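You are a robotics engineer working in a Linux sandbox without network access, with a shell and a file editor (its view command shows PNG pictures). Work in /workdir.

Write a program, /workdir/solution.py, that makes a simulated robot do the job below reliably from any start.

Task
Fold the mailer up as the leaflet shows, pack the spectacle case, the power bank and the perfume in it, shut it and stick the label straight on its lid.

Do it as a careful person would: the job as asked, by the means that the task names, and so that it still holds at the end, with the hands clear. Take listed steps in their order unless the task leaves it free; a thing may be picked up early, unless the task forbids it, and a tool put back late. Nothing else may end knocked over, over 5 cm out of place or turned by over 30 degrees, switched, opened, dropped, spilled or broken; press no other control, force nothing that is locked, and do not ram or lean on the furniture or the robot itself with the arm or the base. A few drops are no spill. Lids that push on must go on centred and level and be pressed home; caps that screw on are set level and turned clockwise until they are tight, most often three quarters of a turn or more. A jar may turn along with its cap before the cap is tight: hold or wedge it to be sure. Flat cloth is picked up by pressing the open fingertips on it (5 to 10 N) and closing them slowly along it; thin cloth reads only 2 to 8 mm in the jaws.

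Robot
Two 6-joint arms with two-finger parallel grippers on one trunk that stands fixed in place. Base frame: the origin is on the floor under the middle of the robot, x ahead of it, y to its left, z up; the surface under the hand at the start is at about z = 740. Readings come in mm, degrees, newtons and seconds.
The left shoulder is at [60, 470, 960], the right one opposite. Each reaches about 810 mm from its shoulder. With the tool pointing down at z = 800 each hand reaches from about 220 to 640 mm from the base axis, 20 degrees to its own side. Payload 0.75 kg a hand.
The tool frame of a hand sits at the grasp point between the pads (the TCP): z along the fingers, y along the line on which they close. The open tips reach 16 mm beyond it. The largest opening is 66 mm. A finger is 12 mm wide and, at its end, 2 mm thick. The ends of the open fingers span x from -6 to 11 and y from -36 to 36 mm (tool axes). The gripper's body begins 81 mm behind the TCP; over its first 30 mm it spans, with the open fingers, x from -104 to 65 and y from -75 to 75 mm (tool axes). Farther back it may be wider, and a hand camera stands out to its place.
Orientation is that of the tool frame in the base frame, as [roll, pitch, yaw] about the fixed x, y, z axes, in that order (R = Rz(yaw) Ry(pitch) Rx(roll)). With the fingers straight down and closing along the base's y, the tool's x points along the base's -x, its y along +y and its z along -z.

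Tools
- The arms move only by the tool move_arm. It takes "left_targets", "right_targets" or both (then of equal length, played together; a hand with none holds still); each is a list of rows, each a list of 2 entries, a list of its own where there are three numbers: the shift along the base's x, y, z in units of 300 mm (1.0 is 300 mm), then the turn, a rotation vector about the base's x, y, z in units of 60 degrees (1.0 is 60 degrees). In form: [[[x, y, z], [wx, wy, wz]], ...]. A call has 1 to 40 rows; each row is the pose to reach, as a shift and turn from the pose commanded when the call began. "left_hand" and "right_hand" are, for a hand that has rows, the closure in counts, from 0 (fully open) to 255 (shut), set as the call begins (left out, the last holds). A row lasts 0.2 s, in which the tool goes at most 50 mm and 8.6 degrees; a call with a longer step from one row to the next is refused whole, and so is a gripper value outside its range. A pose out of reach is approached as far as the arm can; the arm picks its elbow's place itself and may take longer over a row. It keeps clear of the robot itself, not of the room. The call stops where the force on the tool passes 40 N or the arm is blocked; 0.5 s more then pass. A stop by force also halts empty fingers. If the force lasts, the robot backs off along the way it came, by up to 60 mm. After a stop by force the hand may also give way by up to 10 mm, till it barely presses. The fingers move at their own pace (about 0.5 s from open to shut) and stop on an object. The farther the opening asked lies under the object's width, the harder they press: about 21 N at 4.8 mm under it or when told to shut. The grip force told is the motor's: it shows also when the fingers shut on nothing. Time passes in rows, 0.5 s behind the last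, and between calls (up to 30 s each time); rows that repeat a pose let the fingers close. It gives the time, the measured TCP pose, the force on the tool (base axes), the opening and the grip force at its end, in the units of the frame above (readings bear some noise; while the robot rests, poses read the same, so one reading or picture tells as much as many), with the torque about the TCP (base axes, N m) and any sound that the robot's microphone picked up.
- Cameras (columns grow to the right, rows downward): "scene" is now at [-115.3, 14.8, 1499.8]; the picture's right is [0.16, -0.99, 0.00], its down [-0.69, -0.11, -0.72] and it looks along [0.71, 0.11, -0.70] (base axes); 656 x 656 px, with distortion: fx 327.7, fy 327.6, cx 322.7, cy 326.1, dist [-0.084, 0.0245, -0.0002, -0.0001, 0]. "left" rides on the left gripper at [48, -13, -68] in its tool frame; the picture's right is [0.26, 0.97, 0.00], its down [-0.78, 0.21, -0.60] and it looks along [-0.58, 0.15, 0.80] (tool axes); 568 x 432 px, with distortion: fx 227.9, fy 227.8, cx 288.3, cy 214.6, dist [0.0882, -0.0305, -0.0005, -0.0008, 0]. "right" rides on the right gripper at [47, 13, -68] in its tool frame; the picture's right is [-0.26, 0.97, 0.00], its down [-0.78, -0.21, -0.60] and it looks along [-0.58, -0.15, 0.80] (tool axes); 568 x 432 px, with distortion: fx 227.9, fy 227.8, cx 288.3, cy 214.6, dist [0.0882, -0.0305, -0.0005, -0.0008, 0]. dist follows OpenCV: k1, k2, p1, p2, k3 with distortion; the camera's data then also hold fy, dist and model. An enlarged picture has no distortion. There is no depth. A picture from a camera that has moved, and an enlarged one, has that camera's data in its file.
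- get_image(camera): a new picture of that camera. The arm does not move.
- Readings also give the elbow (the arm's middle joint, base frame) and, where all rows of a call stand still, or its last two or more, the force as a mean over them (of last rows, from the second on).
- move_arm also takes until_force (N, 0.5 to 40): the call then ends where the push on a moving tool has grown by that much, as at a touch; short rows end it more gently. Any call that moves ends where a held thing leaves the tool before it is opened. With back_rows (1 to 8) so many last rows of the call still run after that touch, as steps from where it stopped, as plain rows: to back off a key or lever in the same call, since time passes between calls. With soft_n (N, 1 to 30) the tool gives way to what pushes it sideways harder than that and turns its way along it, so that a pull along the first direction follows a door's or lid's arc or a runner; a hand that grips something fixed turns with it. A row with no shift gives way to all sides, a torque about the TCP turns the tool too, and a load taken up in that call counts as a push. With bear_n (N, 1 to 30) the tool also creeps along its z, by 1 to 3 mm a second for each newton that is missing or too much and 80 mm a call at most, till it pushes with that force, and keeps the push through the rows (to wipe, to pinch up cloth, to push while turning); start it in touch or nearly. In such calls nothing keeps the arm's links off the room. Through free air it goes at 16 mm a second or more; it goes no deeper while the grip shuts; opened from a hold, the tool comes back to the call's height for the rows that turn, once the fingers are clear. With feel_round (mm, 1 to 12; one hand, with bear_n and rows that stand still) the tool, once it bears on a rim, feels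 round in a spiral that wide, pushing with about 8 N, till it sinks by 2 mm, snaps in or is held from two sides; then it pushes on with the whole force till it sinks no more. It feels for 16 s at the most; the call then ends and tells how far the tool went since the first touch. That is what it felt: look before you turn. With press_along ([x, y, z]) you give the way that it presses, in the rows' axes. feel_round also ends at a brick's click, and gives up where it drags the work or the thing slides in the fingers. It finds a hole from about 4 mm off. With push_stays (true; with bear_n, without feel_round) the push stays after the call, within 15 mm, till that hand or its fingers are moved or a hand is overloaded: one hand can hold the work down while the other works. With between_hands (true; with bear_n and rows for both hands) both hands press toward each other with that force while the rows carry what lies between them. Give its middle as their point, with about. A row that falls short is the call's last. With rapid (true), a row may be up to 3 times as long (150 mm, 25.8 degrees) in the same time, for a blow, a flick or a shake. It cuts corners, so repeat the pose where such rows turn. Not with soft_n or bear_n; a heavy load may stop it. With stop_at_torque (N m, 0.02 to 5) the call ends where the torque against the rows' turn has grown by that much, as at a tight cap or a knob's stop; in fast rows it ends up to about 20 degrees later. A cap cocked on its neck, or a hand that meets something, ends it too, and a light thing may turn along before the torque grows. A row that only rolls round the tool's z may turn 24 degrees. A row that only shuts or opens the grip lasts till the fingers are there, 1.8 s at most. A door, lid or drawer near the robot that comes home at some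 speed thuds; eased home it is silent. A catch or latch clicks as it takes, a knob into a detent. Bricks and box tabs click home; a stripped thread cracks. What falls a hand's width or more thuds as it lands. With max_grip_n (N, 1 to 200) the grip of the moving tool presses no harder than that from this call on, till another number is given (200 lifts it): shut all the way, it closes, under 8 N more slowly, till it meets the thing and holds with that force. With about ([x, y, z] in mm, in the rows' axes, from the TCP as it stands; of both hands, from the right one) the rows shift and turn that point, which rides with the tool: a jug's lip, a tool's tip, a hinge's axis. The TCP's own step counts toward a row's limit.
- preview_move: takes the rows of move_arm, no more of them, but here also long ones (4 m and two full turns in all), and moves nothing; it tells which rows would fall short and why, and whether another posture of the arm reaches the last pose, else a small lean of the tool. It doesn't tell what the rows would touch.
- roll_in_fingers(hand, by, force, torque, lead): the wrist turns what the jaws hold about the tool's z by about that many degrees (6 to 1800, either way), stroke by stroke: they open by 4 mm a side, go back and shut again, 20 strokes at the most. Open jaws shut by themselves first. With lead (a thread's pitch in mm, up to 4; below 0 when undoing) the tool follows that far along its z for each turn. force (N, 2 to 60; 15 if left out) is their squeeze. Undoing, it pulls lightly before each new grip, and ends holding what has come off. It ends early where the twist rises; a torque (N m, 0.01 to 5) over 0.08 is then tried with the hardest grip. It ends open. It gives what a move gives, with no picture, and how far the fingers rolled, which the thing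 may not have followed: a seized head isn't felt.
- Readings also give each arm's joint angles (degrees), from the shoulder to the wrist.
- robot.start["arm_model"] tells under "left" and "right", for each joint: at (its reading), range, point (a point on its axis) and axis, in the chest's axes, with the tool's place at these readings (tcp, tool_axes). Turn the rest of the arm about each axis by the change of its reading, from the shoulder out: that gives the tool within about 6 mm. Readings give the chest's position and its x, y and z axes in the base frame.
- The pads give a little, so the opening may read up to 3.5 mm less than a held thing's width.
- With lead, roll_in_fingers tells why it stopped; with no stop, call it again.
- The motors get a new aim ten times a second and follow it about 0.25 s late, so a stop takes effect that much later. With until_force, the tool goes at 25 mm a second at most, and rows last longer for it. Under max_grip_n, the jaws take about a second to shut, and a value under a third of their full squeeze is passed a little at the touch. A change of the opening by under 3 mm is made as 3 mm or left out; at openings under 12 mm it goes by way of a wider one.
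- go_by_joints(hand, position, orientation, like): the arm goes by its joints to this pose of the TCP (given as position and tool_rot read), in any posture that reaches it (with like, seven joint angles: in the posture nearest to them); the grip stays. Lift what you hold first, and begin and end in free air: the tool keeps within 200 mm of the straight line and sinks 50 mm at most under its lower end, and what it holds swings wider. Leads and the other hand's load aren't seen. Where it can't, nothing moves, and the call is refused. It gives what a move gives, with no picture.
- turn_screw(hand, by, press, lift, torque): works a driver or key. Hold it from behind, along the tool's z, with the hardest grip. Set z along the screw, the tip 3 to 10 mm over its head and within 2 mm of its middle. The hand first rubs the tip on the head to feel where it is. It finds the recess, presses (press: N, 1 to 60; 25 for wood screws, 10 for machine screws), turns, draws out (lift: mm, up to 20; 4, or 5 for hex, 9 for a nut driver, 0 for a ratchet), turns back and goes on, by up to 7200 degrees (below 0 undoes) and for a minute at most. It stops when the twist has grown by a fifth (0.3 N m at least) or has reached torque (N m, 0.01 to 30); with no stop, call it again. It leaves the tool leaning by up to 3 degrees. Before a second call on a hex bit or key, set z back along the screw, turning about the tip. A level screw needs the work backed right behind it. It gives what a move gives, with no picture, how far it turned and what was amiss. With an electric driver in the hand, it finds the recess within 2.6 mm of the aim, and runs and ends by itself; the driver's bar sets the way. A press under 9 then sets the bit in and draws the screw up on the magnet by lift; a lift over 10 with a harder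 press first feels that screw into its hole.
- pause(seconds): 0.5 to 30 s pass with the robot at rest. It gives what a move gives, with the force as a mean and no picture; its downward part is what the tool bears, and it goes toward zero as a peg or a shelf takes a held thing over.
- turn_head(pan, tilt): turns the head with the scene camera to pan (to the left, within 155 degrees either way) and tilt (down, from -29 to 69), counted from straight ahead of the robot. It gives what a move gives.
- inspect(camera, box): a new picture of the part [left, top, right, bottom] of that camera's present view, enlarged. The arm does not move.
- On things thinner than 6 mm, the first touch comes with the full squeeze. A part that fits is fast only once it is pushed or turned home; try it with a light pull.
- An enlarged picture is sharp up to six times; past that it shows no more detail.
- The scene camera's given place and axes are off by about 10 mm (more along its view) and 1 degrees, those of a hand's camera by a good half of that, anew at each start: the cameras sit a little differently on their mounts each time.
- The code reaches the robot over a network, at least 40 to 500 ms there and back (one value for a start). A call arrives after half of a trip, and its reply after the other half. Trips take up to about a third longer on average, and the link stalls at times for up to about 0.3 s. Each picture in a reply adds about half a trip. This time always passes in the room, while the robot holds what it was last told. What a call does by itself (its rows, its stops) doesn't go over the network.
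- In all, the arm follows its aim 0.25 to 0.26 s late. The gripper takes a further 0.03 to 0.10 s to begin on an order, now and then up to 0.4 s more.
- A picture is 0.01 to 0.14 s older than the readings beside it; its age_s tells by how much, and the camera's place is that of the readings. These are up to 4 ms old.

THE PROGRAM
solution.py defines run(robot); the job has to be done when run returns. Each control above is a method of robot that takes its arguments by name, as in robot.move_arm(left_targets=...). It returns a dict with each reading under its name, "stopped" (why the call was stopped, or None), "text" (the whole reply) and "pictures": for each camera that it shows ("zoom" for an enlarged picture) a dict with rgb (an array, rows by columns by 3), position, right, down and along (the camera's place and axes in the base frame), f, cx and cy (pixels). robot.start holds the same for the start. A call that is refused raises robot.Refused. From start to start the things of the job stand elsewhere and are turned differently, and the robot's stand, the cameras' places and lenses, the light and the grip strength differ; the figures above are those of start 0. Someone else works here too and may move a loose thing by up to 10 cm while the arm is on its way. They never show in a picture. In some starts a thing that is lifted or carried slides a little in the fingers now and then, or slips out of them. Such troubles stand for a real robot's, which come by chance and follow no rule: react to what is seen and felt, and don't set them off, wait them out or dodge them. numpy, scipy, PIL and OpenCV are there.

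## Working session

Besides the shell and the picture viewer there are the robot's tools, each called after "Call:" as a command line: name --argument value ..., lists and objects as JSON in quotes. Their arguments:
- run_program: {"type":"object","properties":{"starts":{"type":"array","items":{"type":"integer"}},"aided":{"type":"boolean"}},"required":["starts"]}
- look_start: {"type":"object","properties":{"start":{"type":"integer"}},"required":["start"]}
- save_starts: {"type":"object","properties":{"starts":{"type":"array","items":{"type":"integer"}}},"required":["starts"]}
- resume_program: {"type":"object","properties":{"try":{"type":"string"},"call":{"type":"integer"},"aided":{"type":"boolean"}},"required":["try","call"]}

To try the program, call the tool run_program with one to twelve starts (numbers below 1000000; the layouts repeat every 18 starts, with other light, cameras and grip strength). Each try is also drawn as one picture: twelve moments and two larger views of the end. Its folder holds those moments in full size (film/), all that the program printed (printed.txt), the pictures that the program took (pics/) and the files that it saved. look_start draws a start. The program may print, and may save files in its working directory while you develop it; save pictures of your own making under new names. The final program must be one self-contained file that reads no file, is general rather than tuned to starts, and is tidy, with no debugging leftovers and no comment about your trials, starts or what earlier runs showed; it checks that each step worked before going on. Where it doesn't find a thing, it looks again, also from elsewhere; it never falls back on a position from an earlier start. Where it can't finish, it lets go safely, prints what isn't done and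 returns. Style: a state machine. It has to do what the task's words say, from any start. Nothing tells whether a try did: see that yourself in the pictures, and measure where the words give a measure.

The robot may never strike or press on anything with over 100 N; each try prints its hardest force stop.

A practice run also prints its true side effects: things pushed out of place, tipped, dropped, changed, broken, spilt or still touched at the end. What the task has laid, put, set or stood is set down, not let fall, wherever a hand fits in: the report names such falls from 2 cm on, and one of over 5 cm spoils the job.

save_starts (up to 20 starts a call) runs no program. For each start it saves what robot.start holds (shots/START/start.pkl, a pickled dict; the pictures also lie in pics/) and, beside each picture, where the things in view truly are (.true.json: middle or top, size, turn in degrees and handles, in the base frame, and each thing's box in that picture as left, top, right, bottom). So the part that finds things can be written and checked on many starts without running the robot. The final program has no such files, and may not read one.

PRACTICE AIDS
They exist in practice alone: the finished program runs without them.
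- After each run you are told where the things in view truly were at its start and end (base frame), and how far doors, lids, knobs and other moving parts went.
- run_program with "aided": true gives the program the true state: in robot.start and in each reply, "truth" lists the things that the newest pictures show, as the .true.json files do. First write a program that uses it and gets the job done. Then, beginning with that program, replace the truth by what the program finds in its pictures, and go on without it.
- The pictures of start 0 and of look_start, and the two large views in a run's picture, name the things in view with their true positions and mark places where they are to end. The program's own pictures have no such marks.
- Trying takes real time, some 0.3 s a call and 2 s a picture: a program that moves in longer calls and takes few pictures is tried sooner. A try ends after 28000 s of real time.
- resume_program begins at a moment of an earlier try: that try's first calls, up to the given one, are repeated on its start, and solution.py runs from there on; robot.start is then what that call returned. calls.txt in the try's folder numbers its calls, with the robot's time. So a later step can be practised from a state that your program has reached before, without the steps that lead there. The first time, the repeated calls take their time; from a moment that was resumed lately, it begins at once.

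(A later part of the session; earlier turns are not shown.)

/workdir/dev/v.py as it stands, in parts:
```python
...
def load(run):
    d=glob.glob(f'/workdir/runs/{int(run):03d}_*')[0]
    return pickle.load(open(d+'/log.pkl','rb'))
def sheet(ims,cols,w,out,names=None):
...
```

```bash
cd /workdir/dev; cat dbg.py dev_st.py e31.py b.sh s.sh o.sh f.sh t26.py
```

```text
# ---- development only
import pickle, base64, zlib, time
np.set_printoptions(precision=1,suppress=True,linewidth=200)
_out=open('out.txt','w'); LOG=[]; TRUTH={}; CALLS=[0]; NOW=[0]; JOB=[None]; RESUME=None
def say(*a): print(*[round(float(x),1) if isinstance(x,(float,np.floating)) else x for x in a],file=_out,flush=True)
def note(r):
    NOW[0]=r.get('t',NOW[0])
    for x in (r.get('truth') or []): TRUTH[x['name']]=dict(x,t=NOW[0])
class Spy:
    def __init__(s,robot): s._r=robot; s.start=robot.start; s.Refused=robot.Refused
    def __getattr__(s,name):
        f=getattr(s._r,name)
        def g(**k):
            CALLS[0]+=1
            r=f(**k); note(r)
            if r.get('stopped') and 'as much as was asked' not in r['stopped']: say('   STOP',CALLS[0],r['stopped'][:160])
            if name=='move_arm':
                for line in r['text'].split('\n'):
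                    if any(w in line for w in ('sound','click','short','thud','left the tool','itself')): say('   TEXT',CALLS[0],line[:200])
            return r
        return g
_look=Rig.look
def _logged(rig,camera,at=None,half=None,name=None):
    v=_look(rig,camera,at,half); j=JOB[0]
    LOG.append(dict(name=name or getattr(j,'state',''),cam=camera,call=CALLS[0],pic=dict(rgb=v.rgb,f=v.focal[0],fy=v.focal[1],cx=v.centre[0],cy=v.centre[1],dist=v.dist,position=v.pose[0],right=v.pose[1][:,0],down=v.pose[1][:,1],along=v.pose[1][:,2]),
       told=v.told,mount=getattr(v,'mount',None),truth=dict(TRUTH),now=NOW[0],q={h:a.q for h,a in rig.arms.items()},pose={h:a.pose() for h,a in rig.arms.items()},gap={h:a.gap for h,a in rig.arms.items()},errors={h:a.errors.copy() for h,a in rig.arms.items()},
       box=None if j is None or j.box is None else (*j.box.origin[:2],j.box.angle)))
    return v
Rig.look=_logged
def snap(name,X=0,Y=0,Z=40,half=190):
    j=JOB[0]; return j.rig.look('scene',j.box.at(X,Y,Z),half,name=str(name))
def save(): pickle.dump(LOG,open('log.pkl','wb'))
def angles(only=None):
    ab=lambda n:''.join(w[0] for w in n.split()[1:])+('' if n!='mailer lid' else 'id')
    return ' '.join(f"{ab(n)}={t['now']:.0f}{'' if t['t']==NOW[0] else '?'}" for n,t in sorted(TRUTH.items()) if 'now' in t and (ab(n) in only.split() if only else abs(t['now'])>0.6))
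def true_mailer():
    m=TRUTH['mailer']; return vec(m['centre'][0],m['centre'][1],m['yaw']+90)
def plain(x):
    if isinstance(x,View): return ('View',dict(x.__dict__,rgb=np.zeros(x.rgb.shape,np.uint8),light=None,brown=None,smooth=None))
    if type(x).__module__==Place.__module__ and hasattr(x,'__dict__'): return (type(x).__name__,{k:plain(v) for k,v in x.__dict__.items() if k not in('robot','reply')})
    if isinstance(x,dict): return {k:plain(v) for k,v in x.items()}
    if isinstance(x,list): return [plain(v) for v in x]
    return x
def unplain(x):
    if isinstance(x,tuple) and len(x)==2 and isinstance(x[0],str) and isinstance(x[1],dict):
        o=object.__new__(globals()[x[0]]); o.__dict__.update({k:unplain(v) for k,v in x[1].items()}); return o
    if isinstance(x,dict): return {k:unplain(v) for k,v in x.items()}
    if isinstance(x,list): return [unplain(v) for v in x]
    return x
def checkpoint(name):
    j=JOB[0]; j.rig.take(j.robot.pause(seconds=0.5))
    d=plain({k:v for k,v in j.__dict__.items() if k not in('robot','arms','left','right','hands')})
    open(f'ck_{name}.txt','w').write(f"{CALLS[0]} "+base64.b64encode(zlib.compress(pickle.dumps((d,TRUTH)))).decode()); say('## checkpoint',name,CALLS[0],NOW[0])
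def restore(j):
    if not RESUME: return False
    n,b=RESUME.split(); CALLS[0]=int(n); d,T=pickle.loads(zlib.decompress(base64.b64decode(b))); TRUTH.update(T); d=unplain(d)
    rig=d.pop('rig')
    for h in HANDS: j.arms[h].__dict__.update(rig.arms[h].__dict__)
    j.rig.__dict__.update({k:v for k,v in rig.__dict__.items() if k!='arms'}); j.__dict__.update(d)
    return True
def guarded(f):
    def run(robot):
        note(robot.start); t=time.time()
        try: f(Spy(robot))
        except Trouble as e: say('TROUBLE',e)
        except Exception:
            import traceback; say(traceback.format_exc()); print('EXC',traceback.format_exc()[-300:])
        save(); say('real',round(time.time()-t),'robot',NOW[0],'calls',CALLS[0])
    return run
def st(tag,h,off=TIP,names=None,at=(20,0,50,230)):
    j=JOB[0]; snap(tag,*at); say(tag,h.name[0],h.where(off),'F',h.mirror*(j.box.R.T@h.arm.force),'g',h.arm.gap,angles(names),true_mailer(),'t',TRUTH['mailer']['tilt'])
def cam(tag,h,off=TIP,box=(150,60,450,290),names=None):
    j=JOB[0]; r=j.robot.inspect(camera=h.name,box=list(box)); LOG.append(dict(name=str(tag),pic=r['pictures']['zoom']))
def true_place():
    T=TRUTH; m=T['mailer']; c=np.array(m['centre'][:2]); a=m['yaw']+90; d=[]
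    for n,(X,Y) in {'mailer left outer wall':(0,98),'mailer right outer wall':(0,-98),'mailer front wall':(-59,0),'mailer back wall':(59,0)}.items():
        if n in T and T[n]['t']==m['t']: p=np.array(T[n]['pivot'][:2])-c; d.append(wrap(np.degrees(np.arctan2(p[1],p[0])-np.arctan2(Y,X))-a))
    return vec(*c,a+np.clip(np.mean(d),-.5,.5) if d else a)
def truth_box(j):
    snap('truth',20,0,40,260); t=true_place()
    if not hasattr(j,'bias'): j.bias=vec(*j.box.origin[:2],j.box.angle)-t
    j.box=Place(*(t+j.bias)); say('box',t+j.bias,angles())
def now(name,default=0): return TRUTH['mailer '+name]['now']
SKIP=set()
def _mark(j,tag,h,off=TIP,**k):
    if tag not in SKIP or k: st(tag,h,off)
    for n,t in TRUTH.items():
        ab=''.join(w[0] for w in n.split()[1:])+('' if n!='mailer lid' else 'id')
        if ab in k and t['t']==NOW[0] and abs(t['now']-k[ab])>28: raise Trouble(f'{n} is {t["now"]}')
Folder.mark=_mark
def lab_st(tag,at,half=90):
    j=JOB[0]; j.rig.look('scene',at,half,name=tag); t=TRUTH['label']; a=j.arms['right']; f=TRUTH['label feeder']
    rel=Place(*f['centre'][:2],f['yaw']+90,815).local(vec(*t['centre']))
    say(tag,'tip',j.lab.local(a.point()),'F',j.lab.R.T@a.force,'g',a.gap,'rel',rel,t['yaw'],t['tilt'],t['foot_top_z'],'feeder',j.lab.local(vec(*f['centre'])),f['tilt'])
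    return np.linalg.norm(rel-vec(-50,0,0))>10
@guarded
def run(robot):
    j=JOB[0]=Shutter(robot); rig=j.rig; L,R=j.hands; restore(j)
    j.park('left','right')
    rig.take(robot.turn_head(pan=-25,tilt=55)); rig.look('scene',name='wide'); off=vec(0,0,12)
    for h,tilt,spot,pulls in ((0,26,(-22,0,0),([(-4,0,0),(-8,0,0),(-13,0,0),(-20,0,0),(0,0,0)],[(2,0,5),(6,0,9),(12,0,13),(20,0,16),(0,0,0)])),
                              (90,11,(-23,-42,0),([(0,0,4),(0,0,8),(0,0,14),(0,0,22),(0,0,0)],[(-4,0,0),(-8,0,0),(-14,0,0),(-22,0,0),(0,0,0)]))):
        t=TRUTH['label']; j.lab=lab=Place(t['centre'][0]+j.bias[0]*0.5,t['centre'][1]+j.bias[1]*0.5,t['yaw']+90,815)
        Rl=lab.R@leaning(h,90-tilt,90 if h==0 else 270); spot=vec(*spot); way=Rz(h)[:,0]
        def at(by): return pose_at(lab.at(spot+by),Rl,off)
        say(R.arm.readings_for(*at(0*UP)),off_platform(at(-20*way)))
        rig.go('right',*rig.by_joints('right',at(-22*way+90*UP)),at(-22*way+4*UP),grip=26); rig.settle('right')
        rig.go('right',at(0*UP),step=6); rig.settle('right')
        rig.grip('right',SHUT,rest=3); lab_st('shut',lab.at(-20,0,0)); say(rig.reply['text'][:600])
        rig.take(robot.pause(seconds=2)); free=lab_st('wait',lab.at(-20,0,0))
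        for pull in pulls:
            for by in pull:
                if free: break
                if np.linalg.norm(R.arm.force)>16 and any(by): continue
                rig.go('right',at(vec(*by)),step=4,rest=1); free=lab_st(str(by),lab.at(-20,0,0))
        if free: break
        rig.grip('right',26); lab_st('open',lab.at(-20,0,0)); rig.go('right',at(-22*way+4*UP),at(-22*way+120*UP)); free=lab_st('away',lab.at(-20,0,0)); j.park('right')
    if free: rig.go('right',at(vec(-10,0,70))); lab_st('up',lab.at(-20,0,50))
    checkpoint('o')
#!/bin/bash
# b.sh exp.py [RUN name startN]
e=$1; shift
CK="$*" /workdir/dev/mk.sh core.py see.py model.py hand.py job0.py fold.py $(cat /workdir/dev/more.txt 2>/dev/null) dbg.py dev_st.py $e
#!/bin/bash
cd /workdir/dev; ./o.sh; python3 v.py $(ls ../runs | tail -1 | cut -c1-3) "$@"
#!/bin/bash
# show out.txt of newest run(s)
n=$(ls /workdir/runs | tail -1 | cut -c1-3); for d in /workdir/runs/${1:-$n}_*; do echo "# $d"; cat $d/out.txt; done
#!/bin/bash
sed 's/[a-z]*=-\?[0-9]*? //g; s/\(liw\|low\|lwt\|riw\|row\|rwt\|lfe\|rfe\|lbe\|rbe\)=[0-9]* //g'
import sys
exec(''.join(open(f).read() for f in ['core.py','see.py','model.py','hand.py','job0.py','fold.py']+open('more.txt').read().split()+['dry.py']))
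LAB=[(390,-274,-107),(459,-283,-114),(381,-315,-85),(383,-374,-81),(434,-290,-127),(349,-355,-51),(566,-286,-59),(240,-293,-127),(397,-391,-86),(423,-341,-122),(314,-356,-76),(390,-415,-93),(338,-317,-95),(500,-374,-80),(266,-387,-79),(422,-345,-92),(488,-305,-113),(471,-312,-54)]
j=dry_job(Shutter,400,15,0)
def room(arm,p,R):
    best=-99
    for like in (vec(0,0,90,0,60,0),vec(0,0,90,0,-60,0)):
        q=arm.readings_for(p,R,like)
        if q is None: continue
        r=min((q-JOINT_RANGE[:,0]).min(),(JOINT_RANGE[:,1]-q).min(),abs(q[4])-8,q[2]-18)
        if r>best: best=r; room.q=q
    return best
def boxdist(P,place,lo,hi):
    L=place.local(P); d=np.maximum(np.array(lo)-L,L-np.array(hi)); return (np.linalg.norm(np.maximum(d,0),axis=1)+np.minimum(d.max(1),0)).min()
tilt=float(sys.argv[1])
for k,(x,y,a) in enumerate(LAB):
    lab=Place(x,y,a+90,815); out=[]
    for hand in HANDS:
      for h in range(-105,106,15):
        spot=vec(-25,-np.clip(h/45,-1,1)*42 if abs(h)>20 else 0,0); best=None
        for side in (0,180):
            Rl=leaning(h,90-tilt,90+side)
            pose=pose_at(lab.at(spot),lab.R@Rl,vec(0,0,12)); arm=j.arms[hand]
            r=room(arm,*pose); 
            if r<6: continue
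            q=room.q
            P=cloud(pose,14); pl=off_platform(pose); fd=boxdist(P,lab,(-9,-60,-75),(109,60,0)); bx=boxdist(P,j.box,(-61,-100,0),(61,100,66))
            if pl<4 or fd<2 or bx<8 or P[:,1].min()<-600 or P[:,2].min()<745: continue
            puts=''
            for turn in (0,180):
                put=pose_at(j.box.at(vec(0,-20,72)+Rz(turn)@spot),Rz(turn)@Rl,vec(0,0,12))
                if room(arm,*put)>6 and off_platform(put)>4: puts+='u' if turn==0 else 'd'; puts+='-' if room.q[4]<0 else ''
            if puts: out.append(f"{hand[0]}{h}{'AB'[side>0]}{'-' if q[4]<0 else ''}:{puts}")
    print(k,(x,y,a+90),' '.join(out))
```

```bash
cd /workdir/dev; cat goods.py pack.py shut.py e25.py e28.py e29.py e30.py
```

```text
# ---------------------------------------------------------------- finding the goods

PLATFORM = vec(182, 836)        # how far ahead and how high the platform under the arms reaches
CORNERS = np.array(list(product((-0.5, 0.5), (-0.5, 0.5), (0, 1))))


def filled(view, *outlines):
    """The mask of the pixels that convex bodies cover."""
    mask = np.zeros(view.light.shape, np.uint8)
    for points in outlines:
        cv2.fillConvexPoly(mask, cv2.convexHull(np.round(view.project(points)).astype(np.int32)), 1)
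    return mask > 0


def open_view(view):
    """The mask of the pixels that neither the platform nor the camera's own fingers can hide."""
    rows, columns = np.indices(view.light.shape)[:, ::4, ::4]
    pixels = np.stack([columns, rows], -1)
    rays = view.on_level(pixels, view.pose[0][2] - 1) - view.pose[0]
    free = view.pose[0][0] + rays[:, 0] * max(0.0, view.pose[0][2] - PLATFORM[1]) > PLATFORM[0] + 12
    if view.hand:
        local = rays @ view.pose[1] @ view.mount[1].T
        x, y = (view.mount[0] + local * ((TIP[2] - view.mount[0][2]) / np.maximum(local[:, 2:], 1e-3)))[:, :2].T
        free &= (x > 12) | (np.abs(y) < view.gap / 2 - 4)
    return cv2.resize(free.reshape(rows.shape).astype(np.uint8), view.light.shape[::-1], interpolation=cv2.INTER_NEAREST) > 0


def balanced(view):
    """The picture's colours as shares of the table's."""
    pale = view.smooth[::4, ::4].reshape(-1, 3)
    light = pale.min(1)
    low, high = np.percentile(light, (65, 90))
    return view.smooth / np.median(pale[(light >= low) & (light <= high)], 0)


def coloured(view, colour):
    """The mask of the pixels that are red, green or black."""
    r, g, b = np.moveaxis(balanced(view), -1, 0)
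    tests = {"red": (r > 1.45 * g + 0.02) & (b > 0.72 * g), "green": (g > 1.35 * r + 0.02) & (g > 1.08 * b),
             "black": (np.maximum(r, g) < 0.42) & (r < 1.12 * b + 0.02) & (g < 1.3 * r + 0.02)}
    mask = cv2.morphologyEx(tests[colour].astype(np.uint8), cv2.MORPH_OPEN, np.ones((2, 2), np.uint8))
    return cv2.morphologyEx(mask, cv2.MORPH_CLOSE, np.ones((7, 7), np.uint8)) > 0


def find_block(view, colour, sizes, likely):
    """The block of this colour and of one of these sizes that stands where likely holds: how well it agrees (up to 1),
    its rough place and its size."""
    free = open_view(view)
    count, blobs, stats, _ = cv2.connectedComponentsWithStats((coloured(view, colour) & free).astype(np.uint8))
    best = 0.0, None, None
    for index in sorted(range(1, count), key=lambda k: -stats[k, cv2.CC_STAT_AREA])[:8]:
        blob = np.zeros(blobs.shape, np.uint8)
        cv2.fillConvexPoly(blob, cv2.convexHull(cv2.findNonZero((blobs == index).astype(np.uint8))), 1)
        middle, blob = np.argwhere(blob).mean(0)[::-1], blob > 0
        for size in sizes:
            x, y, _ = view.on_level(middle, TABLE + size[2] / 2)[0]
            for angle in range(0, 180, 6) if likely(x, y) else ():
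                place = Place(x, y, angle)
                shape = filled(view, place.at(CORNERS * size)) & free
                score = (shape & blob).sum() / (shape | blob).sum() * (1 if size is sizes[0] else 0.93)
                if score > best[0]:
                    best = score, place, size
    return best


def block_edges(view, place, size, rounded=1.5):
    """The edges of a block that bound it in a picture."""
    eye, half = place.local(view.pose[0]) - UP * size[2] / 2, size / 2
    edges = []
    for along, (a, b) in product(range(3), product((-1, 1), repeat=2)):
        way, first, second = np.eye(3)[along], a * np.eye(3)[along - 1], b * np.eye(3)[along - 2]
        if (eye @ first > half @ np.abs(first)) != (eye @ second > half @ np.abs(second)):
            edges += [((first + second) * (half - rounded) + way * t + UP * half[2], way, first + second)
                      for t in np.arange(9 - half[along], half[along] - 8, 3)]
    return tuple(np.array(part) for part in zip(*edges))


def fit_block(view, place, size, reaches):
    """The exact place of a dark or strongly coloured block on the pale table, and the share of its outline that agrees."""
    depth, free = -np.sqrt(np.minimum(balanced(view).min(-1), 1.0)).astype(np.float32), open_view(view)

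    def seek(_, u, n, reach):
        found, height = steps_across(depth, u, n, reach, free)
        return found, height > 0.05

    edges = block_edges(view, place, size)
    seen = read(free.astype(np.float32), view.project(place.at(edges[0]))) > 0.5
    return fit_place(view, place, tuple(part[seen] for part in edges), reaches, seek) if seen.sum() > 10 else (place, 0.0)


# ---------------------------------------------------------------- packing

# Each of the goods: its colour and size; the middle of its underside in the mailer and its axes there; and the ways to
# hold it (which way round the hand is, and its pitch along the thing), which all keep the hand off the lid.
Good = namedtuple("Good", "name colour size slot axes holds")
GOODS = (Good("power bank", "black", vec(85, 50, 20), vec(3, 28, CARD), np.eye(3), ((-1, 21), (-1, 15))),
         Good("perfume", "green", vec(75, 34, 26), vec(2, -36, CARD), np.eye(3), ((-1, 21), (-1, 15))),
         Good("spectacle case", "red", vec(135, 48, 26), vec(-8, 4, CARD + 26), Ry(-8) @ Rx(-3) @ Rz(-90), ((1, 8), (-1, 8))))

HAND_CORNERS = np.array([(x, y * side, z) for side in (1, -1)
                         for xs, y, zs in (((-18, 18), 48, (-17,)), ((-31, 31), 61, (-50,)), ((-35, 35), 78, (-70, -105)),
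                                           ((-104,), 25, (-85, -135)), ((65,), 25, (-60, -85)), ((-38, 38), 38, (-150, -215)))
                         for x in xs for z in zs], float)


def off_platform(pose):
    """By how much a hand at this pose clears the robot's platform."""
    return (pose[0] + HAND_CORNERS @ pose[1].T - [PLATFORM[0], 0, PLATFORM[1]])[:, ::2].max(1).min()


class Packer(Folder):
    """Puts the goods into the mailer with the left hand."""

    def seek_good(self, good):
        """The place of one of the goods on the table, and its size as it lies there."""
        length, width, height = good.size
        sizes = [good.size, vec(length, height, width)]
        view = self.rig.look("scene", vec(390, 410, TABLE), 300)
        score, place, size = find_block(view, good.colour, sizes, lambda x, y: 150 < x < 700 and 130 < y < 720)
        say('   seek', good.name, round(score, 2), place and place.origin, place and place.angle)
        if score < 0.5:
            raise Trouble(f"the {good.name} is not in sight")
        return fit_block(view, place, size, (8, 5, 3))[0], size

    def plan_grasp(self, good, place, size):
        """The poses at which the hand takes a thing and sets it down."""
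        arm, best = self.arms["left"], (0.0, None)
        for half_turn, (side, pitch), lean in product((0, 180), good.holds, (0, 9, -9, 18, -18, 27, -27)):
            held, depth = Ry(-pitch) @ axes(-UP, vec(0, side, 0)), UP * (size[2] - 14)
            take = pose_at(place.origin + depth, Rz(place.angle + half_turn) @ Rx(lean) @ held)
            put = pose_at(self.box.at(good.slot + good.axes @ depth), self.box.R @ good.axes @ held)
            room = min(arm.room(p + UP * up, R) for p, R in (take, put) for up in (0, 90))
            score = 100 + min(room, 20) + pitch - 2 * abs(lean) - np.linalg.norm(rotvec(take[1] @ arm.aim[1].T)) / 30
            if room > 4 and off_platform(take) > 3 and score > best[0]:
                best = score, (take, put)
        if best[1] is None:
            raise Trouble(f"no grasp reaches the {good.name}")
        return best[1]

    def take_good(self, good):
        """Closes in on a thing by the hand's camera and lifts it. Gives the pose at which to set it down."""
        rig, arm = self.rig, self.arms["left"]
        place, size = self.seek_good(good)
        for distance, reaches in ((130, (24, 14, 8, 4, 3)), (40, (16, 8, 5, 4))):
            p, R = self.plan_grasp(good, place, size)[0]
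            rig.go("left", *rig.by_joints("left", (p + UP * distance, R)), grip=OPEN)
            before = place
            place, share = fit_block(rig.look("left"), place, size, reaches)
            say('   fit', distance, round(share, 2), place.origin - before.origin, place.angle - before.angle)
            if share < 0.4:
                raise Trouble(f"the {good.name} is not where it was")
        (p, R), put = self.plan_grasp(good, place, size)
        rig.go("left", (p + UP * 24, R))
        rig.settle("left")
        for height in (10, 5, 0):
            rig.go("left", (p + UP * height, R), step=5)
            say('   down', rig.miss("left"), arm.force)
            if rig.miss("left")[2] < -2.5 and arm.force[2] > 12:
                raise Trouble(f"a finger came down on the {good.name}")
        rig.grip("left", SHUT, rest=6, max_grip_n=9)
        self.mark('gripped', self.left)
        rig.go("left", (p + UP * 90, R), step=15, carrying=True)
        if abs(arm.gap - size[1]) > 5:
            raise Trouble(f"the {good.name} is not in the hand")
        return put

    def put_good(self, good, put):
        rig, (p, R) = self.rig, put
        rim = p + UP * (70 - good.slot[2]) + self.box.way(-0.5 * good.slot[2], 0, 0)
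        beside = rim + self.box.way(-45, 150, 18)
        way = [(vec(*q[:2], max(q[2], beside[2])), S) for q, S in rig.by_joints("left", (beside, R))]
        rig.go("left", *way, (rim + self.box.way(-20, 15, 15), R), (rim + UP * 6, R), step=25, carrying=True)
        rig.settle("left")
        self.mark('over', self.left)
        rig.go("left", (p + UP * 8, R), step=12, carrying=True)
        rig.settle("left")
        rig.go("left", (p - UP * 2, R), step=4, push=-2 * UP)
        self.mark('set', self.left)
        rig.go("left", put, grip=self.arms["left"].gap + 9, rest=2, max_grip_n=200)
        rig.go("left", (rim, R), (rim + self.box.way(-25, 10, 20), R), (beside, R), step=25)


# ---------------------------------------------------------------- shutting

RIM = 64.4      # the height of the lid's crease


def lid(y=0.0):
    return Crease((60, y, RIM), UP, 173, up=(-1, 0, 0))


def tuck(lid_angle, y=0.0):
    return Crease(lid(y).point(lid_angle, 116.5), lid().turn(lid_angle) @ UP, 164, up=lid().turn(lid_angle) @ lid().up)


def wing(lid_angle):
    return Crease(lid(86.5).point(lid_angle, 56), (0, 1, 0), 105, up=lid().turn(lid_angle) @ lid().up)


class Shutter(Packer):
    """Folds the lid's flaps and shuts it."""

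    def fold_wing(self, hand, holder, rest):
        """Leads a wing round with the front finger and squeezes it against the lid."""
        give, heading = curve({0: rest, 15: rest + 7, 60: rest + 7, 120: rest}), curve({20: 18, 110: 0})

        def stop(t):
            return wing(give(t)).point(t, 38, 2), Rz(heading(t)) @ axes(vec(0, -1, -0.42), vec(1, 0, 0))

        upright = Ry(-21) @ axes(-UP, vec(0, -1, 0))
        holder.travel(((-50, 190, 135), upright), ((-35, 60, 135), upright), grip=SHUT)
        holder.hold(-12, 20, upright, z=CARD + 52, force=8)
        self.mark('held', holder)
        start, R = wing(rest).point(-42, 50), stop(0)[1]
        hand.travel((start + vec(10, 70, 30), R), (start, R), offset=INNER, grip=OPEN)
        hand.settle(INNER)
        self.mark('behind', hand, INNER)
        for angles in (arc(-25, 20, 14), arc(30, 50, 14), arc(60, 90, 14), arc(100, 135, 14)):
            hand.go(*map(stop, angles), offset=INNER, step=12, push=[wing(rest).force(t, 36) * (t > -10) for t in angles])
            self.mark('led', hand, INNER)
        pinch, R = wing(rest).point(180, 33, 1.4), stop(180)[1]
        hand.go((pinch, R), grip=SHUT, rest=3, step=8)
        self.mark('squeezed', hand)
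        hand.go((pinch, R), grip=OPEN, rest=1)
        hand.go((pinch + vec(0, 110, 15), R), step=20)
        holder.let_go(130)
        holder.go(((-50, 190, 135), upright))
        self.mark('wing', hand, **{hand.name[0] + 'lw': 90})

    def hold_roll(self, hand):
        hand.hold(-5, 95, leaning(-90, 35, 180), z=RIM + 2, force=9)

    def crease_tuck(self, hand, rest):
        """Pinches the tuck from the side and turns it forward."""
        def pinch(t, out=0.0):
            crease = tuck(rest + t / 40, 66)
            R = crease.turn(1.05 * t) @ axes(vec(0, -1, 0), crease.up)
            return crease.point(t, 27) - R[:, 2] * out, R

        hand.travel(pinch(0, 90), pinch(0), grip=50)
        hand.settle()
        self.rig.grip(hand.name, SHUT)
        hand.go(*map(pinch, arc(0, 92)), step=14, rest=1)
        self.mark('rolled', hand)
        hand.go(*map(pinch, arc(92, 48, 15)), step=14)
        hand.go(pinch(48), grip=16, rest=1)
        hand.go(pinch(48, 70))

    def steer_tuck(self, hand, rest, bent):
        """With one finger on the tuck and one on the lid, swings the lid down and leads the tuck in behind the front wall."""
        def astride(lid_angle, angle):
            on_tuck = tuck(lid_angle, -24).point(angle, 37, CARD / 2)
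            across = on_tuck - lid(-24).point(lid_angle, 90, CARD / 2)
            pitch, gap = max(-10, np.degrees(np.arctan2(-across[2], -across[0]))), np.linalg.norm(across)
            R = Ry(-pitch) @ Rx(-np.interp(lid_angle + angle, (50, 135), (30, 8))) @ axes(-UP, vec(1, 0, 0))
            return (on_tuck + R[:, 1] * gap / 2, R), gap

        def force(lid_angle, angle):
            crease, on_tuck = tuck(lid_angle), min(3.3 * (angle - bent), 215) / 37
            left = min(20 + 3.5 * (lid_angle - rest), 165) - on_tuck * (37 + 116.5 * np.cos(np.radians(angle)))
            return crease.turn(angle) @ crease.up * on_tuck + crease.up * max(0.0, left) / 90

        (point, R), gap = astride(rest, bent)
        hand.travel((point + vec(0, 170, 50), R), (point + UP * 40, R), (point + UP * 10, R), grip=gap)
        hand.settle()
        self.mark('above', hand)
        for leg in ([(rest, bent), (20, bent + 7)], [(32, bent + 11), (42, bent + 15)], [(46, 68), (46, 80)], [(46, 92)],
                    [(46, 104)], [(46, 114)], [(53, 114), (59, 113)], [(64, 111)], [(69, 108)]):
            hand.go(*[astride(*at)[0] for at in leg], grip=astride(*leg[-1])[1], step=6, rest=1, braced=0.7,
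                    push=[force(*at) for at in leg])
            self.mark(f'steer{leg[-1]}', hand)
        R, finger = Ry(-8) @ Rx(-12) @ axes(-UP, vec(1, 0, 0)), vec(0, hand.arm.opening / 2, 16)
        hand.go((lid(-24).point(69, 90, CARD / 2), R), offset=finger, push=-2 * UP, step=6, braced=0.7)
        self.mark('turned', hand)
        for angle, down in ((73, 2), (80, 3), (86, 4), (90, 6), (91, 14)):
            hand.go((lid(-24).point(angle, 96, CARD / 2), R), offset=FINGER, grip=OPEN, step=6, push=-down * UP, rest=1)
            self.mark('down', hand, FINGER)
        hand.let_go(130)
        self.mark('shut', hand)
SKIP={'led','down','over','curled','pinched'}
def dry(*a,**k):
    if 'state' in globals(): state(*a,**k)
@guarded
def run(robot):
    j=JOB[0]=Folder(robot); rig=j.rig; L,R=j.hands
    if not restore(j):
        j.stage=0
        if 'state' not in globals(): j.survey(); j.calibrate()
    def ck(n): j.stage+=1; checkpoint(n)
    if j.stage==0: truth_box(j); j.drag(Place(315,0,20)); truth_box(j); j.lift_lid(); dry(lid=14); j.raise_back_wall(); dry(back=47); j.clear(); truth_box(j); ck('a')
    if j.stage==1: j.drag(Place(414,10,-2)); truth_box(j); j.raise_front_wall(); dry(front=82); j.clear(); truth_box(j); ck('b')
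    if j.stage==2:
        j.take_front_wall(L)
        j.fold_front_ear(R); j.fold_back_ear(R,now('back wall',47))
        j.take_front_wall(R); j.leave_front_wall(L)
        j.fold_front_ear(L); j.fold_back_ear(L,now('back wall',47)); ck('c')
    if j.stage==3:
        j.carry(R,j.wall_grip(),Place(390,-5,-16)); truth_box(j)
        hinge=Crease((59,45,0),(-1,0,0),0); p,Rw=j.wall_grip()
        j.raise_side(L,lambda:R.go((hinge.carry(16,p),hinge.turn(16)@Rw),step=12),lambda:(R.go((p,Rw),step=10),R.go((p,Rw),push=-14*UP)),8)
        dry('left',outer=47,top=51)
        j.leave_front_wall(R); truth_box(j); ck('d')
    if j.stage==4: w=now('back wall',45); j.take_back_ear(R,w); j.draw_back_wall(R,w,68); dry(back=70,lid=5); ck('e')
    if j.stage==5:
        j.roll_side(L,lambda:(j.draw_back_wall(R,68,86),dry(back=88))); ck('f')
        L.go(j.roll_grip(),grip=40,rest=3); j.mark('opened',L)
def dry(*a,**k):
    if 'state' in globals(): state(*a,**k)
@guarded
def run(robot):
    j=JOB[0]=Folder(robot); rig=j.rig; L,R=j.hands
    if restore(j): j.stage=max(j.stage,6); rig.clicks=0
    else:
        j.stage=6; L.travel(j.roll_grip(),grip=SHUT); R.travel(j.ear_grip(86),offset=PAD,grip=SHUT); print('=====')
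    def ck(n): j.stage+=1; checkpoint(n)
    if j.stage==6:
        truth_box(j); j.latch(L); L.go(j.roll_grip(),push=-8*UP); j.leave_back_ear(R); j.mark('left',L)
        j.carry(L,j.roll_grip(),Place(390,125,16),10); truth_box(j); ck('g')
    if j.stage==7:
        hinge=Crease((0,99.4,0),(0,-1,0),0); p,Rw=j.roll_grip()
        j.raise_side(R,lambda:L.go((hinge.carry(7,vec(*p)),j.roll_grip(14)[1]),step=12),lambda:(L.go((p,Rw),step=10,turn=4),L.go((p,Rw),push=-14*UP)),19)
        dry('right',outer=47,top=31,inner=15); truth_box(j); ck('h')
    if j.stage==8:
        j.carry(L,j.roll_grip(),Place(390,75,16)); truth_box(j)
        j.roll_side(R,lambda:dry('right',outer=90,top=90,inner=90)); j.latch(R); ck('i')
@guarded
def run(robot):
    j=JOB[0]=Packer(robot); rig=j.rig; L,R=j.hands
    W=[0]
    if not restore(j):
        j.seek_good=lambda g:(Place(*ITEMS[g.name]),g.size); rig.look=lambda *a:None; globals()['fit_block']=lambda v,p,*a:(p,1); j.arms['left'].__class__.gap=property(lambda s:W[0],lambda s,v:None)

    for g in GOODS:
        W[0]=g.size[1]; j.put_good(g,j.take_good(g)); j.park('left')
        if 'state' not in globals(): snap('put',0,0,60,150); t=TRUTH[g.name]; say(g.name,Place(*true_mailer()).local(vec(*t['centre'])),t['yaw'],t['tilt'],true_mailer(),angles('lid tf'))
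    checkpoint('k')
def dry(*a,**k):
    if 'state' in globals(): state(*a,**k)
@guarded
def run(robot):
    j=JOB[0]=Shutter(robot); rig=j.rig; L,R=j.hands; restore(j); j.stage=getattr(j,'stage2',0); SKIP.clear()
    def ck(n): j.stage+=1; j.stage2=j.stage; checkpoint(n)
    if j.stage==0: j.fold_wing(L,R,4); dry('left',wing=90); j.clear(R); j.fold_wing(R,L,now('lid',4)); dry('right',wing=90); j.clear(); truth_box(j); ck('l')
    if j.stage==1: j.hold_roll(R); j.crease_tuck(L,now('lid',4)); dry(tuck=44); ck('m')
    if j.stage==2: j.steer_tuck(L,now('lid',4),44); R.let_go(130); dry(lid=90,tuck=90); j.clear(); snap('shut',0,0,60,150); say(angles()); ck('n')
```

```bash
cd /workdir; ls runs | tail -8; cat runs/065_start5/out.txt; cat runs/066_start5/out.txt; ls runs/065_start5 runs/065_start5/pics | head -40; python3 -c "
import json,glob
d=json.load(open(glob.glob('shots/5/pics/*scene*.true.json')[0]))
for t in (d if isinstance(d,list) else d.get('things',d)): print(t)
" | head -40
```

```text
059_start5
060_start5
061_start5
062_start5
063_start5
064_start5
065_start5
066_start5
[3.2 6.  1.1]
[ -5.2  19.7 166.  135.7  64.5 -93.3] 0.3
before tip [ 317.9 -376.8  818.3] F [ 2.4 -0.3  1.3] g 26.0 label [349.0, -355.0, 815.0] [100.0, 66.0, 0.0] -51.0 0 [815.0, 816.0] feeder [388.0, -324.0] -51.0
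round tip [ 334.6 -361.5  813.3] F [ 1.9 -0.4  1.2] g 26.0 label [349.0, -355.0, 815.0] [100.0, 66.0, 0.0] -51.0 0 [815.0, 816.0] feeder [388.0, -324.0] -51.0
shut tip [ 334.2 -362.   814. ] F [-4.4 -4.3  9.3] g 4.4 label [349.0, -355.0, 816.0] [100.0, 66.0, 0.0] -51.0 0 [815.0, 817.0] feeder [388.0, -324.0] -51.0
lift tip [ 334.3 -361.4  821.9] F [ 10.7   6.8 -11.8] g 0.2 label [348.0, -356.0, 821.0] [100.0, 66.0, 0.0] -50.0 0 [815.0, 827.0] feeder [387.0, -324.0] -50.0
lift tip [ 326.1 -366.4  825.4] F [  5.4   2.7 -18.6] g 0.2 label [339.0, -361.0, 824.0] [100.0, 66.0, 0.0] -50.0 1 [817.0, 831.0] feeder [377.0, -330.0] -50.0
lift tip [ 319.2 -370.5  836.9] F [  6.7   2.5 -20.2] g 0.2 label [333.0, -365.0, 833.0] [100.0, 66.0, 0.0] -50.0 7 [824.0, 842.0] feeder [367.0, -336.0] -50.0
lift tip [ 312.6 -374.5  851.8] F [  6.    1.4 -19.2] g 0.2 label [325.0, -369.0, 846.0] [100.0, 66.0, 0.0] -50.0 16 [833.0, 858.0] feeder [354.0, -345.0] -50.0
lift tip [ 309.4 -374.9  882.4] F [  2.1   0.4 -20.9] g 1.4 label [320.0, -371.0, 868.0] [100.0, 66.0, 0.0] -49.0 40 [846.0, 889.0] feeder [331.0, -361.0] -49.0
## checkpoint o 569 800.4
real 46 robot 800.4 calls 569
[ -7.9  25.6 166.  134.4  72.5 -97.7] 5.7
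   TEXT 544 right hand out of reach, approached as far as the arm can: row 21 (row 21: the arm would meet the robot's body; short by 13.0 mm and 0.0 degrees)
TROUBLE a hand fell short of its way
real 9 robot 780.6 calls 544
runs/065_start5:
calls.txt
ck_o.txt
film
film.png
log.pkl
out.txt
pics
printed.txt
solution.py

runs/065_start5/pics:
605_scene.json
605_scene.png
610_zoom.json
610_zoom.png
611_right.json
611_right.png
616_zoom.json
616_zoom.png
617_right.json
617_right.png
619_zoom.json
619_zoom.png
621_zoom.json
621_zoom.png
623_zoom.json
623_zoom.png
625_zoom.json
625_zoom.png
627_zoom.json
627_zoom.png
629_zoom.json
629_zoom.png
630_right.json
630_right.png
{'name': 'mailer', 'centre': [298.0, 5.0, 741.0], 'size': [196.0, 118.0, 3.0], 'yaw': -68.0, 'tilt': 0, 'foot_top_z': [740.0, 743.0], 'box': [291, 333, 382, 391]}
{'name': 'spectacle case', 'centre': [339.0, 521.0, 753.0], 'size': [135.0, 48.0, 26.0], 'yaw': 92.0, 'tilt': 0, 'foot_top_z': [740.0, 766.0], 'box': [110, 326, 165, 345]}
{'name': 'mailer inside', 'top': [302.0, 6.0, 743.0], 'size': [152.0, 91.0], 'yaw': -68.0}
{'name': 'power bank', 'centre': [429.0, 335.0, 750.0], 'size': [85.0, 50.0, 20.0], 'yaw': 102.0, 'tilt': 0, 'foot_top_z': [740.0, 760.0], 'box': [199, 302, 232, 323]}
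{'name': 'perfume', 'centre': [271.0, 335.0, 753.0], 'size': [75.0, 34.0, 26.0], 'yaw': -89.0, 'tilt': 0, 'foot_top_z': [740.0, 766.0], 'box': [181, 353, 217, 372]}
{'name': 'label', 'centre': [349.0, -355.0, 815.0], 'size': [100.0, 66.0, 0.0], 'yaw': -51.0, 'tilt': 0, 'foot_top_z': [815.0, 816.0], 'box': [465, 317, 513, 357]}
{'name': 'mailer right outer wall', 'centre': [346.0, -116.0, 741.0], 'moves': 'turns', 'axis': [-0.93, -0.37, 0.0], 'pivot': [335.0, -86.0, 741.0], 'now': -0.0, 'shut_open': [90.0, 0.0], 'box': [363, 327, 406, 372]}
{'name': 'mailer back wall', 'centre': [383.0, 38.0, 741.0], 'moves': 'turns', 'axis': [0.37, -0.93, 0.0], 'pivot': [353.0, 27.0, 741.0], 'now': -0.0, 'shut_open': [90.0, 0.0], 'box': [285, 315, 363, 354]}
{'name': 'mailer right back ear', 'centre': [426.0, -75.0, 741.0], 'handles': [[430.0, -95.0, 741.0]], 'moves': 'turns', 'axis': [-0.93, -0.37, 0.0], 'pivot': [418.0, -50.0, 741.0], 'now': 0.0, 'shut_open': [90.0, 0.0], 'box': [355, 314, 380, 333]}
{'name': 'mailer right wall top', 'centre': [359.0, -148.0, 741.0], 'moves': 'turns', 'axis': [-0.93, -0.37, 0.0], 'pivot': [358.0, -145.0, 741.0], 'now': 0.0, 'shut_open': [90.0, 0.0], 'box': [386, 328, 408, 364]}
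{'name': 'mailer front wall', 'centre': [214.0, -28.0, 741.0], 'moves': 'turns', 'axis': [-0.37, 0.93, 0.0], 'pivot': [243.0, -17.0, 741.0], 'now': 0.0, 'shut_open': [90.0, 0.0], 'box': [318, 372, 393, 395]}
{'name': 'mailer right front ear', 'centre': [260.0, -141.0, 741.0], 'handles': [[272.0, -158.0, 741.0]], 'moves': 'turns', 'axis': [-0.93, -0.37, 0.0], 'pivot': [249.0, -117.0, 741.0], 'now': -0.0, 'shut_open': [90.0, 0.0], 'box': [382, 368, 410, 394]}
{'name': 'mailer right inner wall', 'centre': [372.0, -180.0, 741.0], 'handles': [[380.0, -202.0, 741.0]], 'moves': 'turns', 'axis': [-0.93, -0.37, 0.0], 'pivot': [360.0, -151.0, 741.0], 'now': 0.0, 'shut_open': [90.0, 0.0], 'box': [388, 323, 429, 363]}
{'name': 'mailer right lid wing', 'centre': [506.0, -31.0, 741.0], 'handles': [[526.0, -48.0, 741.0]], 'moves': 'turns', 'axis': [-0.93, -0.37, 0.0], 'pivot': [496.0, -10.0, 741.0], 'now': 0.0, 'shut_open': [90.0, 0.0], 'box': [338, 288, 363, 315]}
{'name': 'mailer lid', 'centre': [465.0, 71.0, 741.0], 'moves': 'turns', 'axis': [0.37, -0.93, 0.0], 'pivot': [412.0, 50.0, 741.0], 'now': -0.0, 'shut_open': [90.0, 0.0], 'box': [277, 286, 351, 332]}
{'name': 'mailer left back ear', 'centre': [336.0, 151.0, 741.0], 'handles': [[325.0, 168.0, 741.0]], 'moves': 'turns', 'axis': [0.93, 0.37, 0.0], 'pivot': [348.0, 127.0, 741.0], 'now': 0.0, 'shut_open': [90.0, 0.0], 'box': [267, 334, 292, 358]}
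```

```bash
cd /workdir/dev; cat v.py; python3 v.py 065 4 420; ls ../pics
```

```text
import sys,pickle,glob,numpy as np,cv2
from PIL import Image
sys.path.insert(0,'/workdir/dev')
def load(run):
    d=glob.glob(f'/workdir/runs/{int(run):03d}_*')[0]
    return pickle.load(open(d+'/log.pkl','rb'))
def sheet(ims,cols,w,out,names=None):
    T=[]
    for i,im in enumerate(ims):
        im=cv2.resize(np.ascontiguousarray(im),(w,int(im.shape[0]*w/im.shape[1])),interpolation=cv2.INTER_AREA)
        if names: cv2.putText(im,str(names[i]),(3,14),cv2.FONT_HERSHEY_SIMPLEX,0.5,(255,255,0),1,cv2.LINE_AA)
        T.append(im)
    rows=[]
    for i in range(0,len(T),cols):
        r=T[i:i+cols]; h=max(t.shape[0] for t in r)
        r=[np.pad(t,((0,h-t.shape[0]),(0,0),(0,0))) for t in r]+[np.zeros((h,w,3),np.uint8)]*(cols-len(r))
        rows.append(np.hstack(r))
    Image.fromarray(np.vstack(rows)).save(out)
if __name__=='__main__':
    L=load(sys.argv[1]); cols=int(sys.argv[2]); w=int(sys.argv[3])
    idx=eval(sys.argv[4]) if len(sys.argv)>4 else range(len(L))
    sheet([L[i]['pic']['rgb'] for i in idx],cols,w,'/workdir/pics/v.png',[f"{i} {L[i]['name']}" for i in idx])
    print(len(L))
12
all0.png
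all1.png
all2.png
lay.png
leaf.png
oth.png
v.png
v2.png
```

View /workdir/pics/v.png

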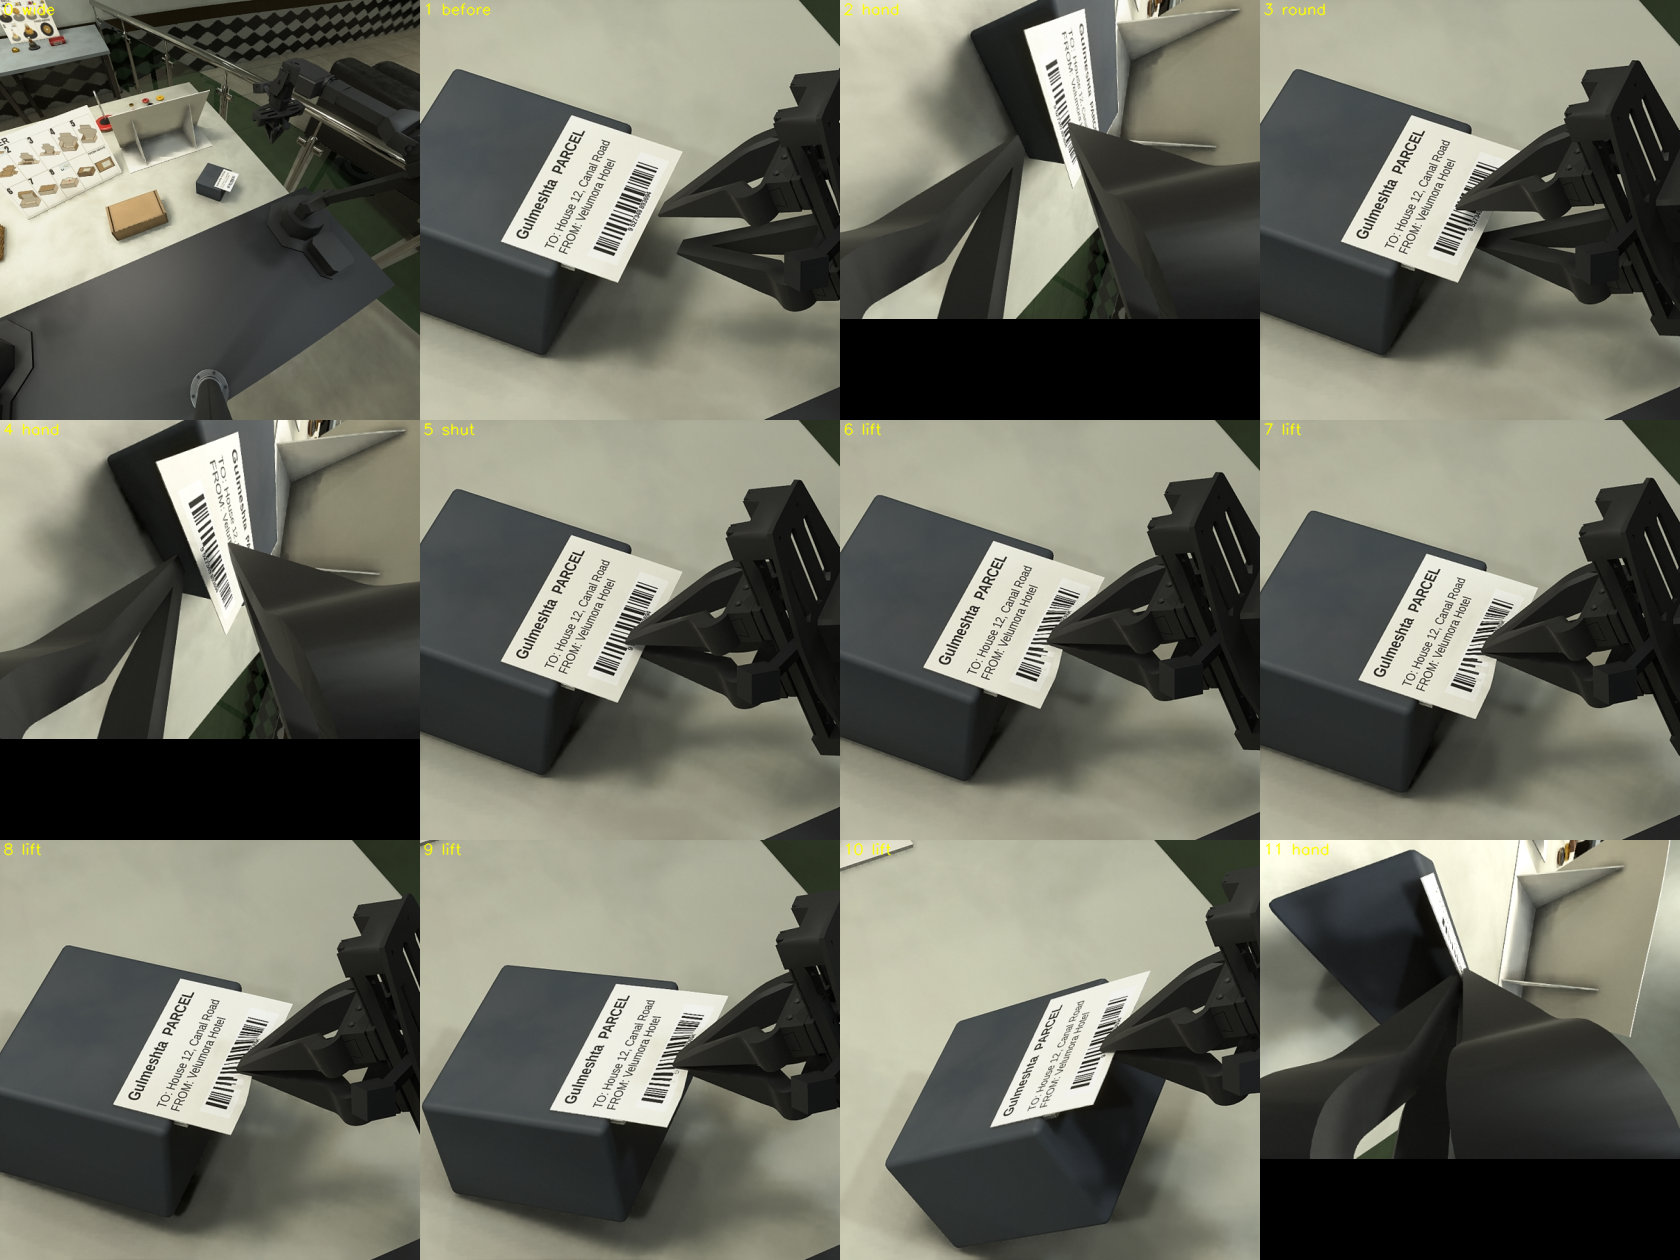

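```bash
cd /workdir/dev; python3 - <<'E'
from v import *
L=load(65)
ims=[]
for i in (5,6,7,8,9):
    im=L[i]['pic']['rgb']; h=im.shape[0]; print(im.shape)
    ims.append(im[int(h*0.22):int(h*0.78),int(h*0.17):int(h*0.8)])
im=L[11]['pic']['rgb']; ims.append(im[0:220,170:420])
sheet(ims,3,640,'/workdir/pics/v.png')
E
```

```text
(656, 656, 3)
(656, 656, 3)
(656, 656, 3)
(656, 656, 3)
(656, 656, 3)
```

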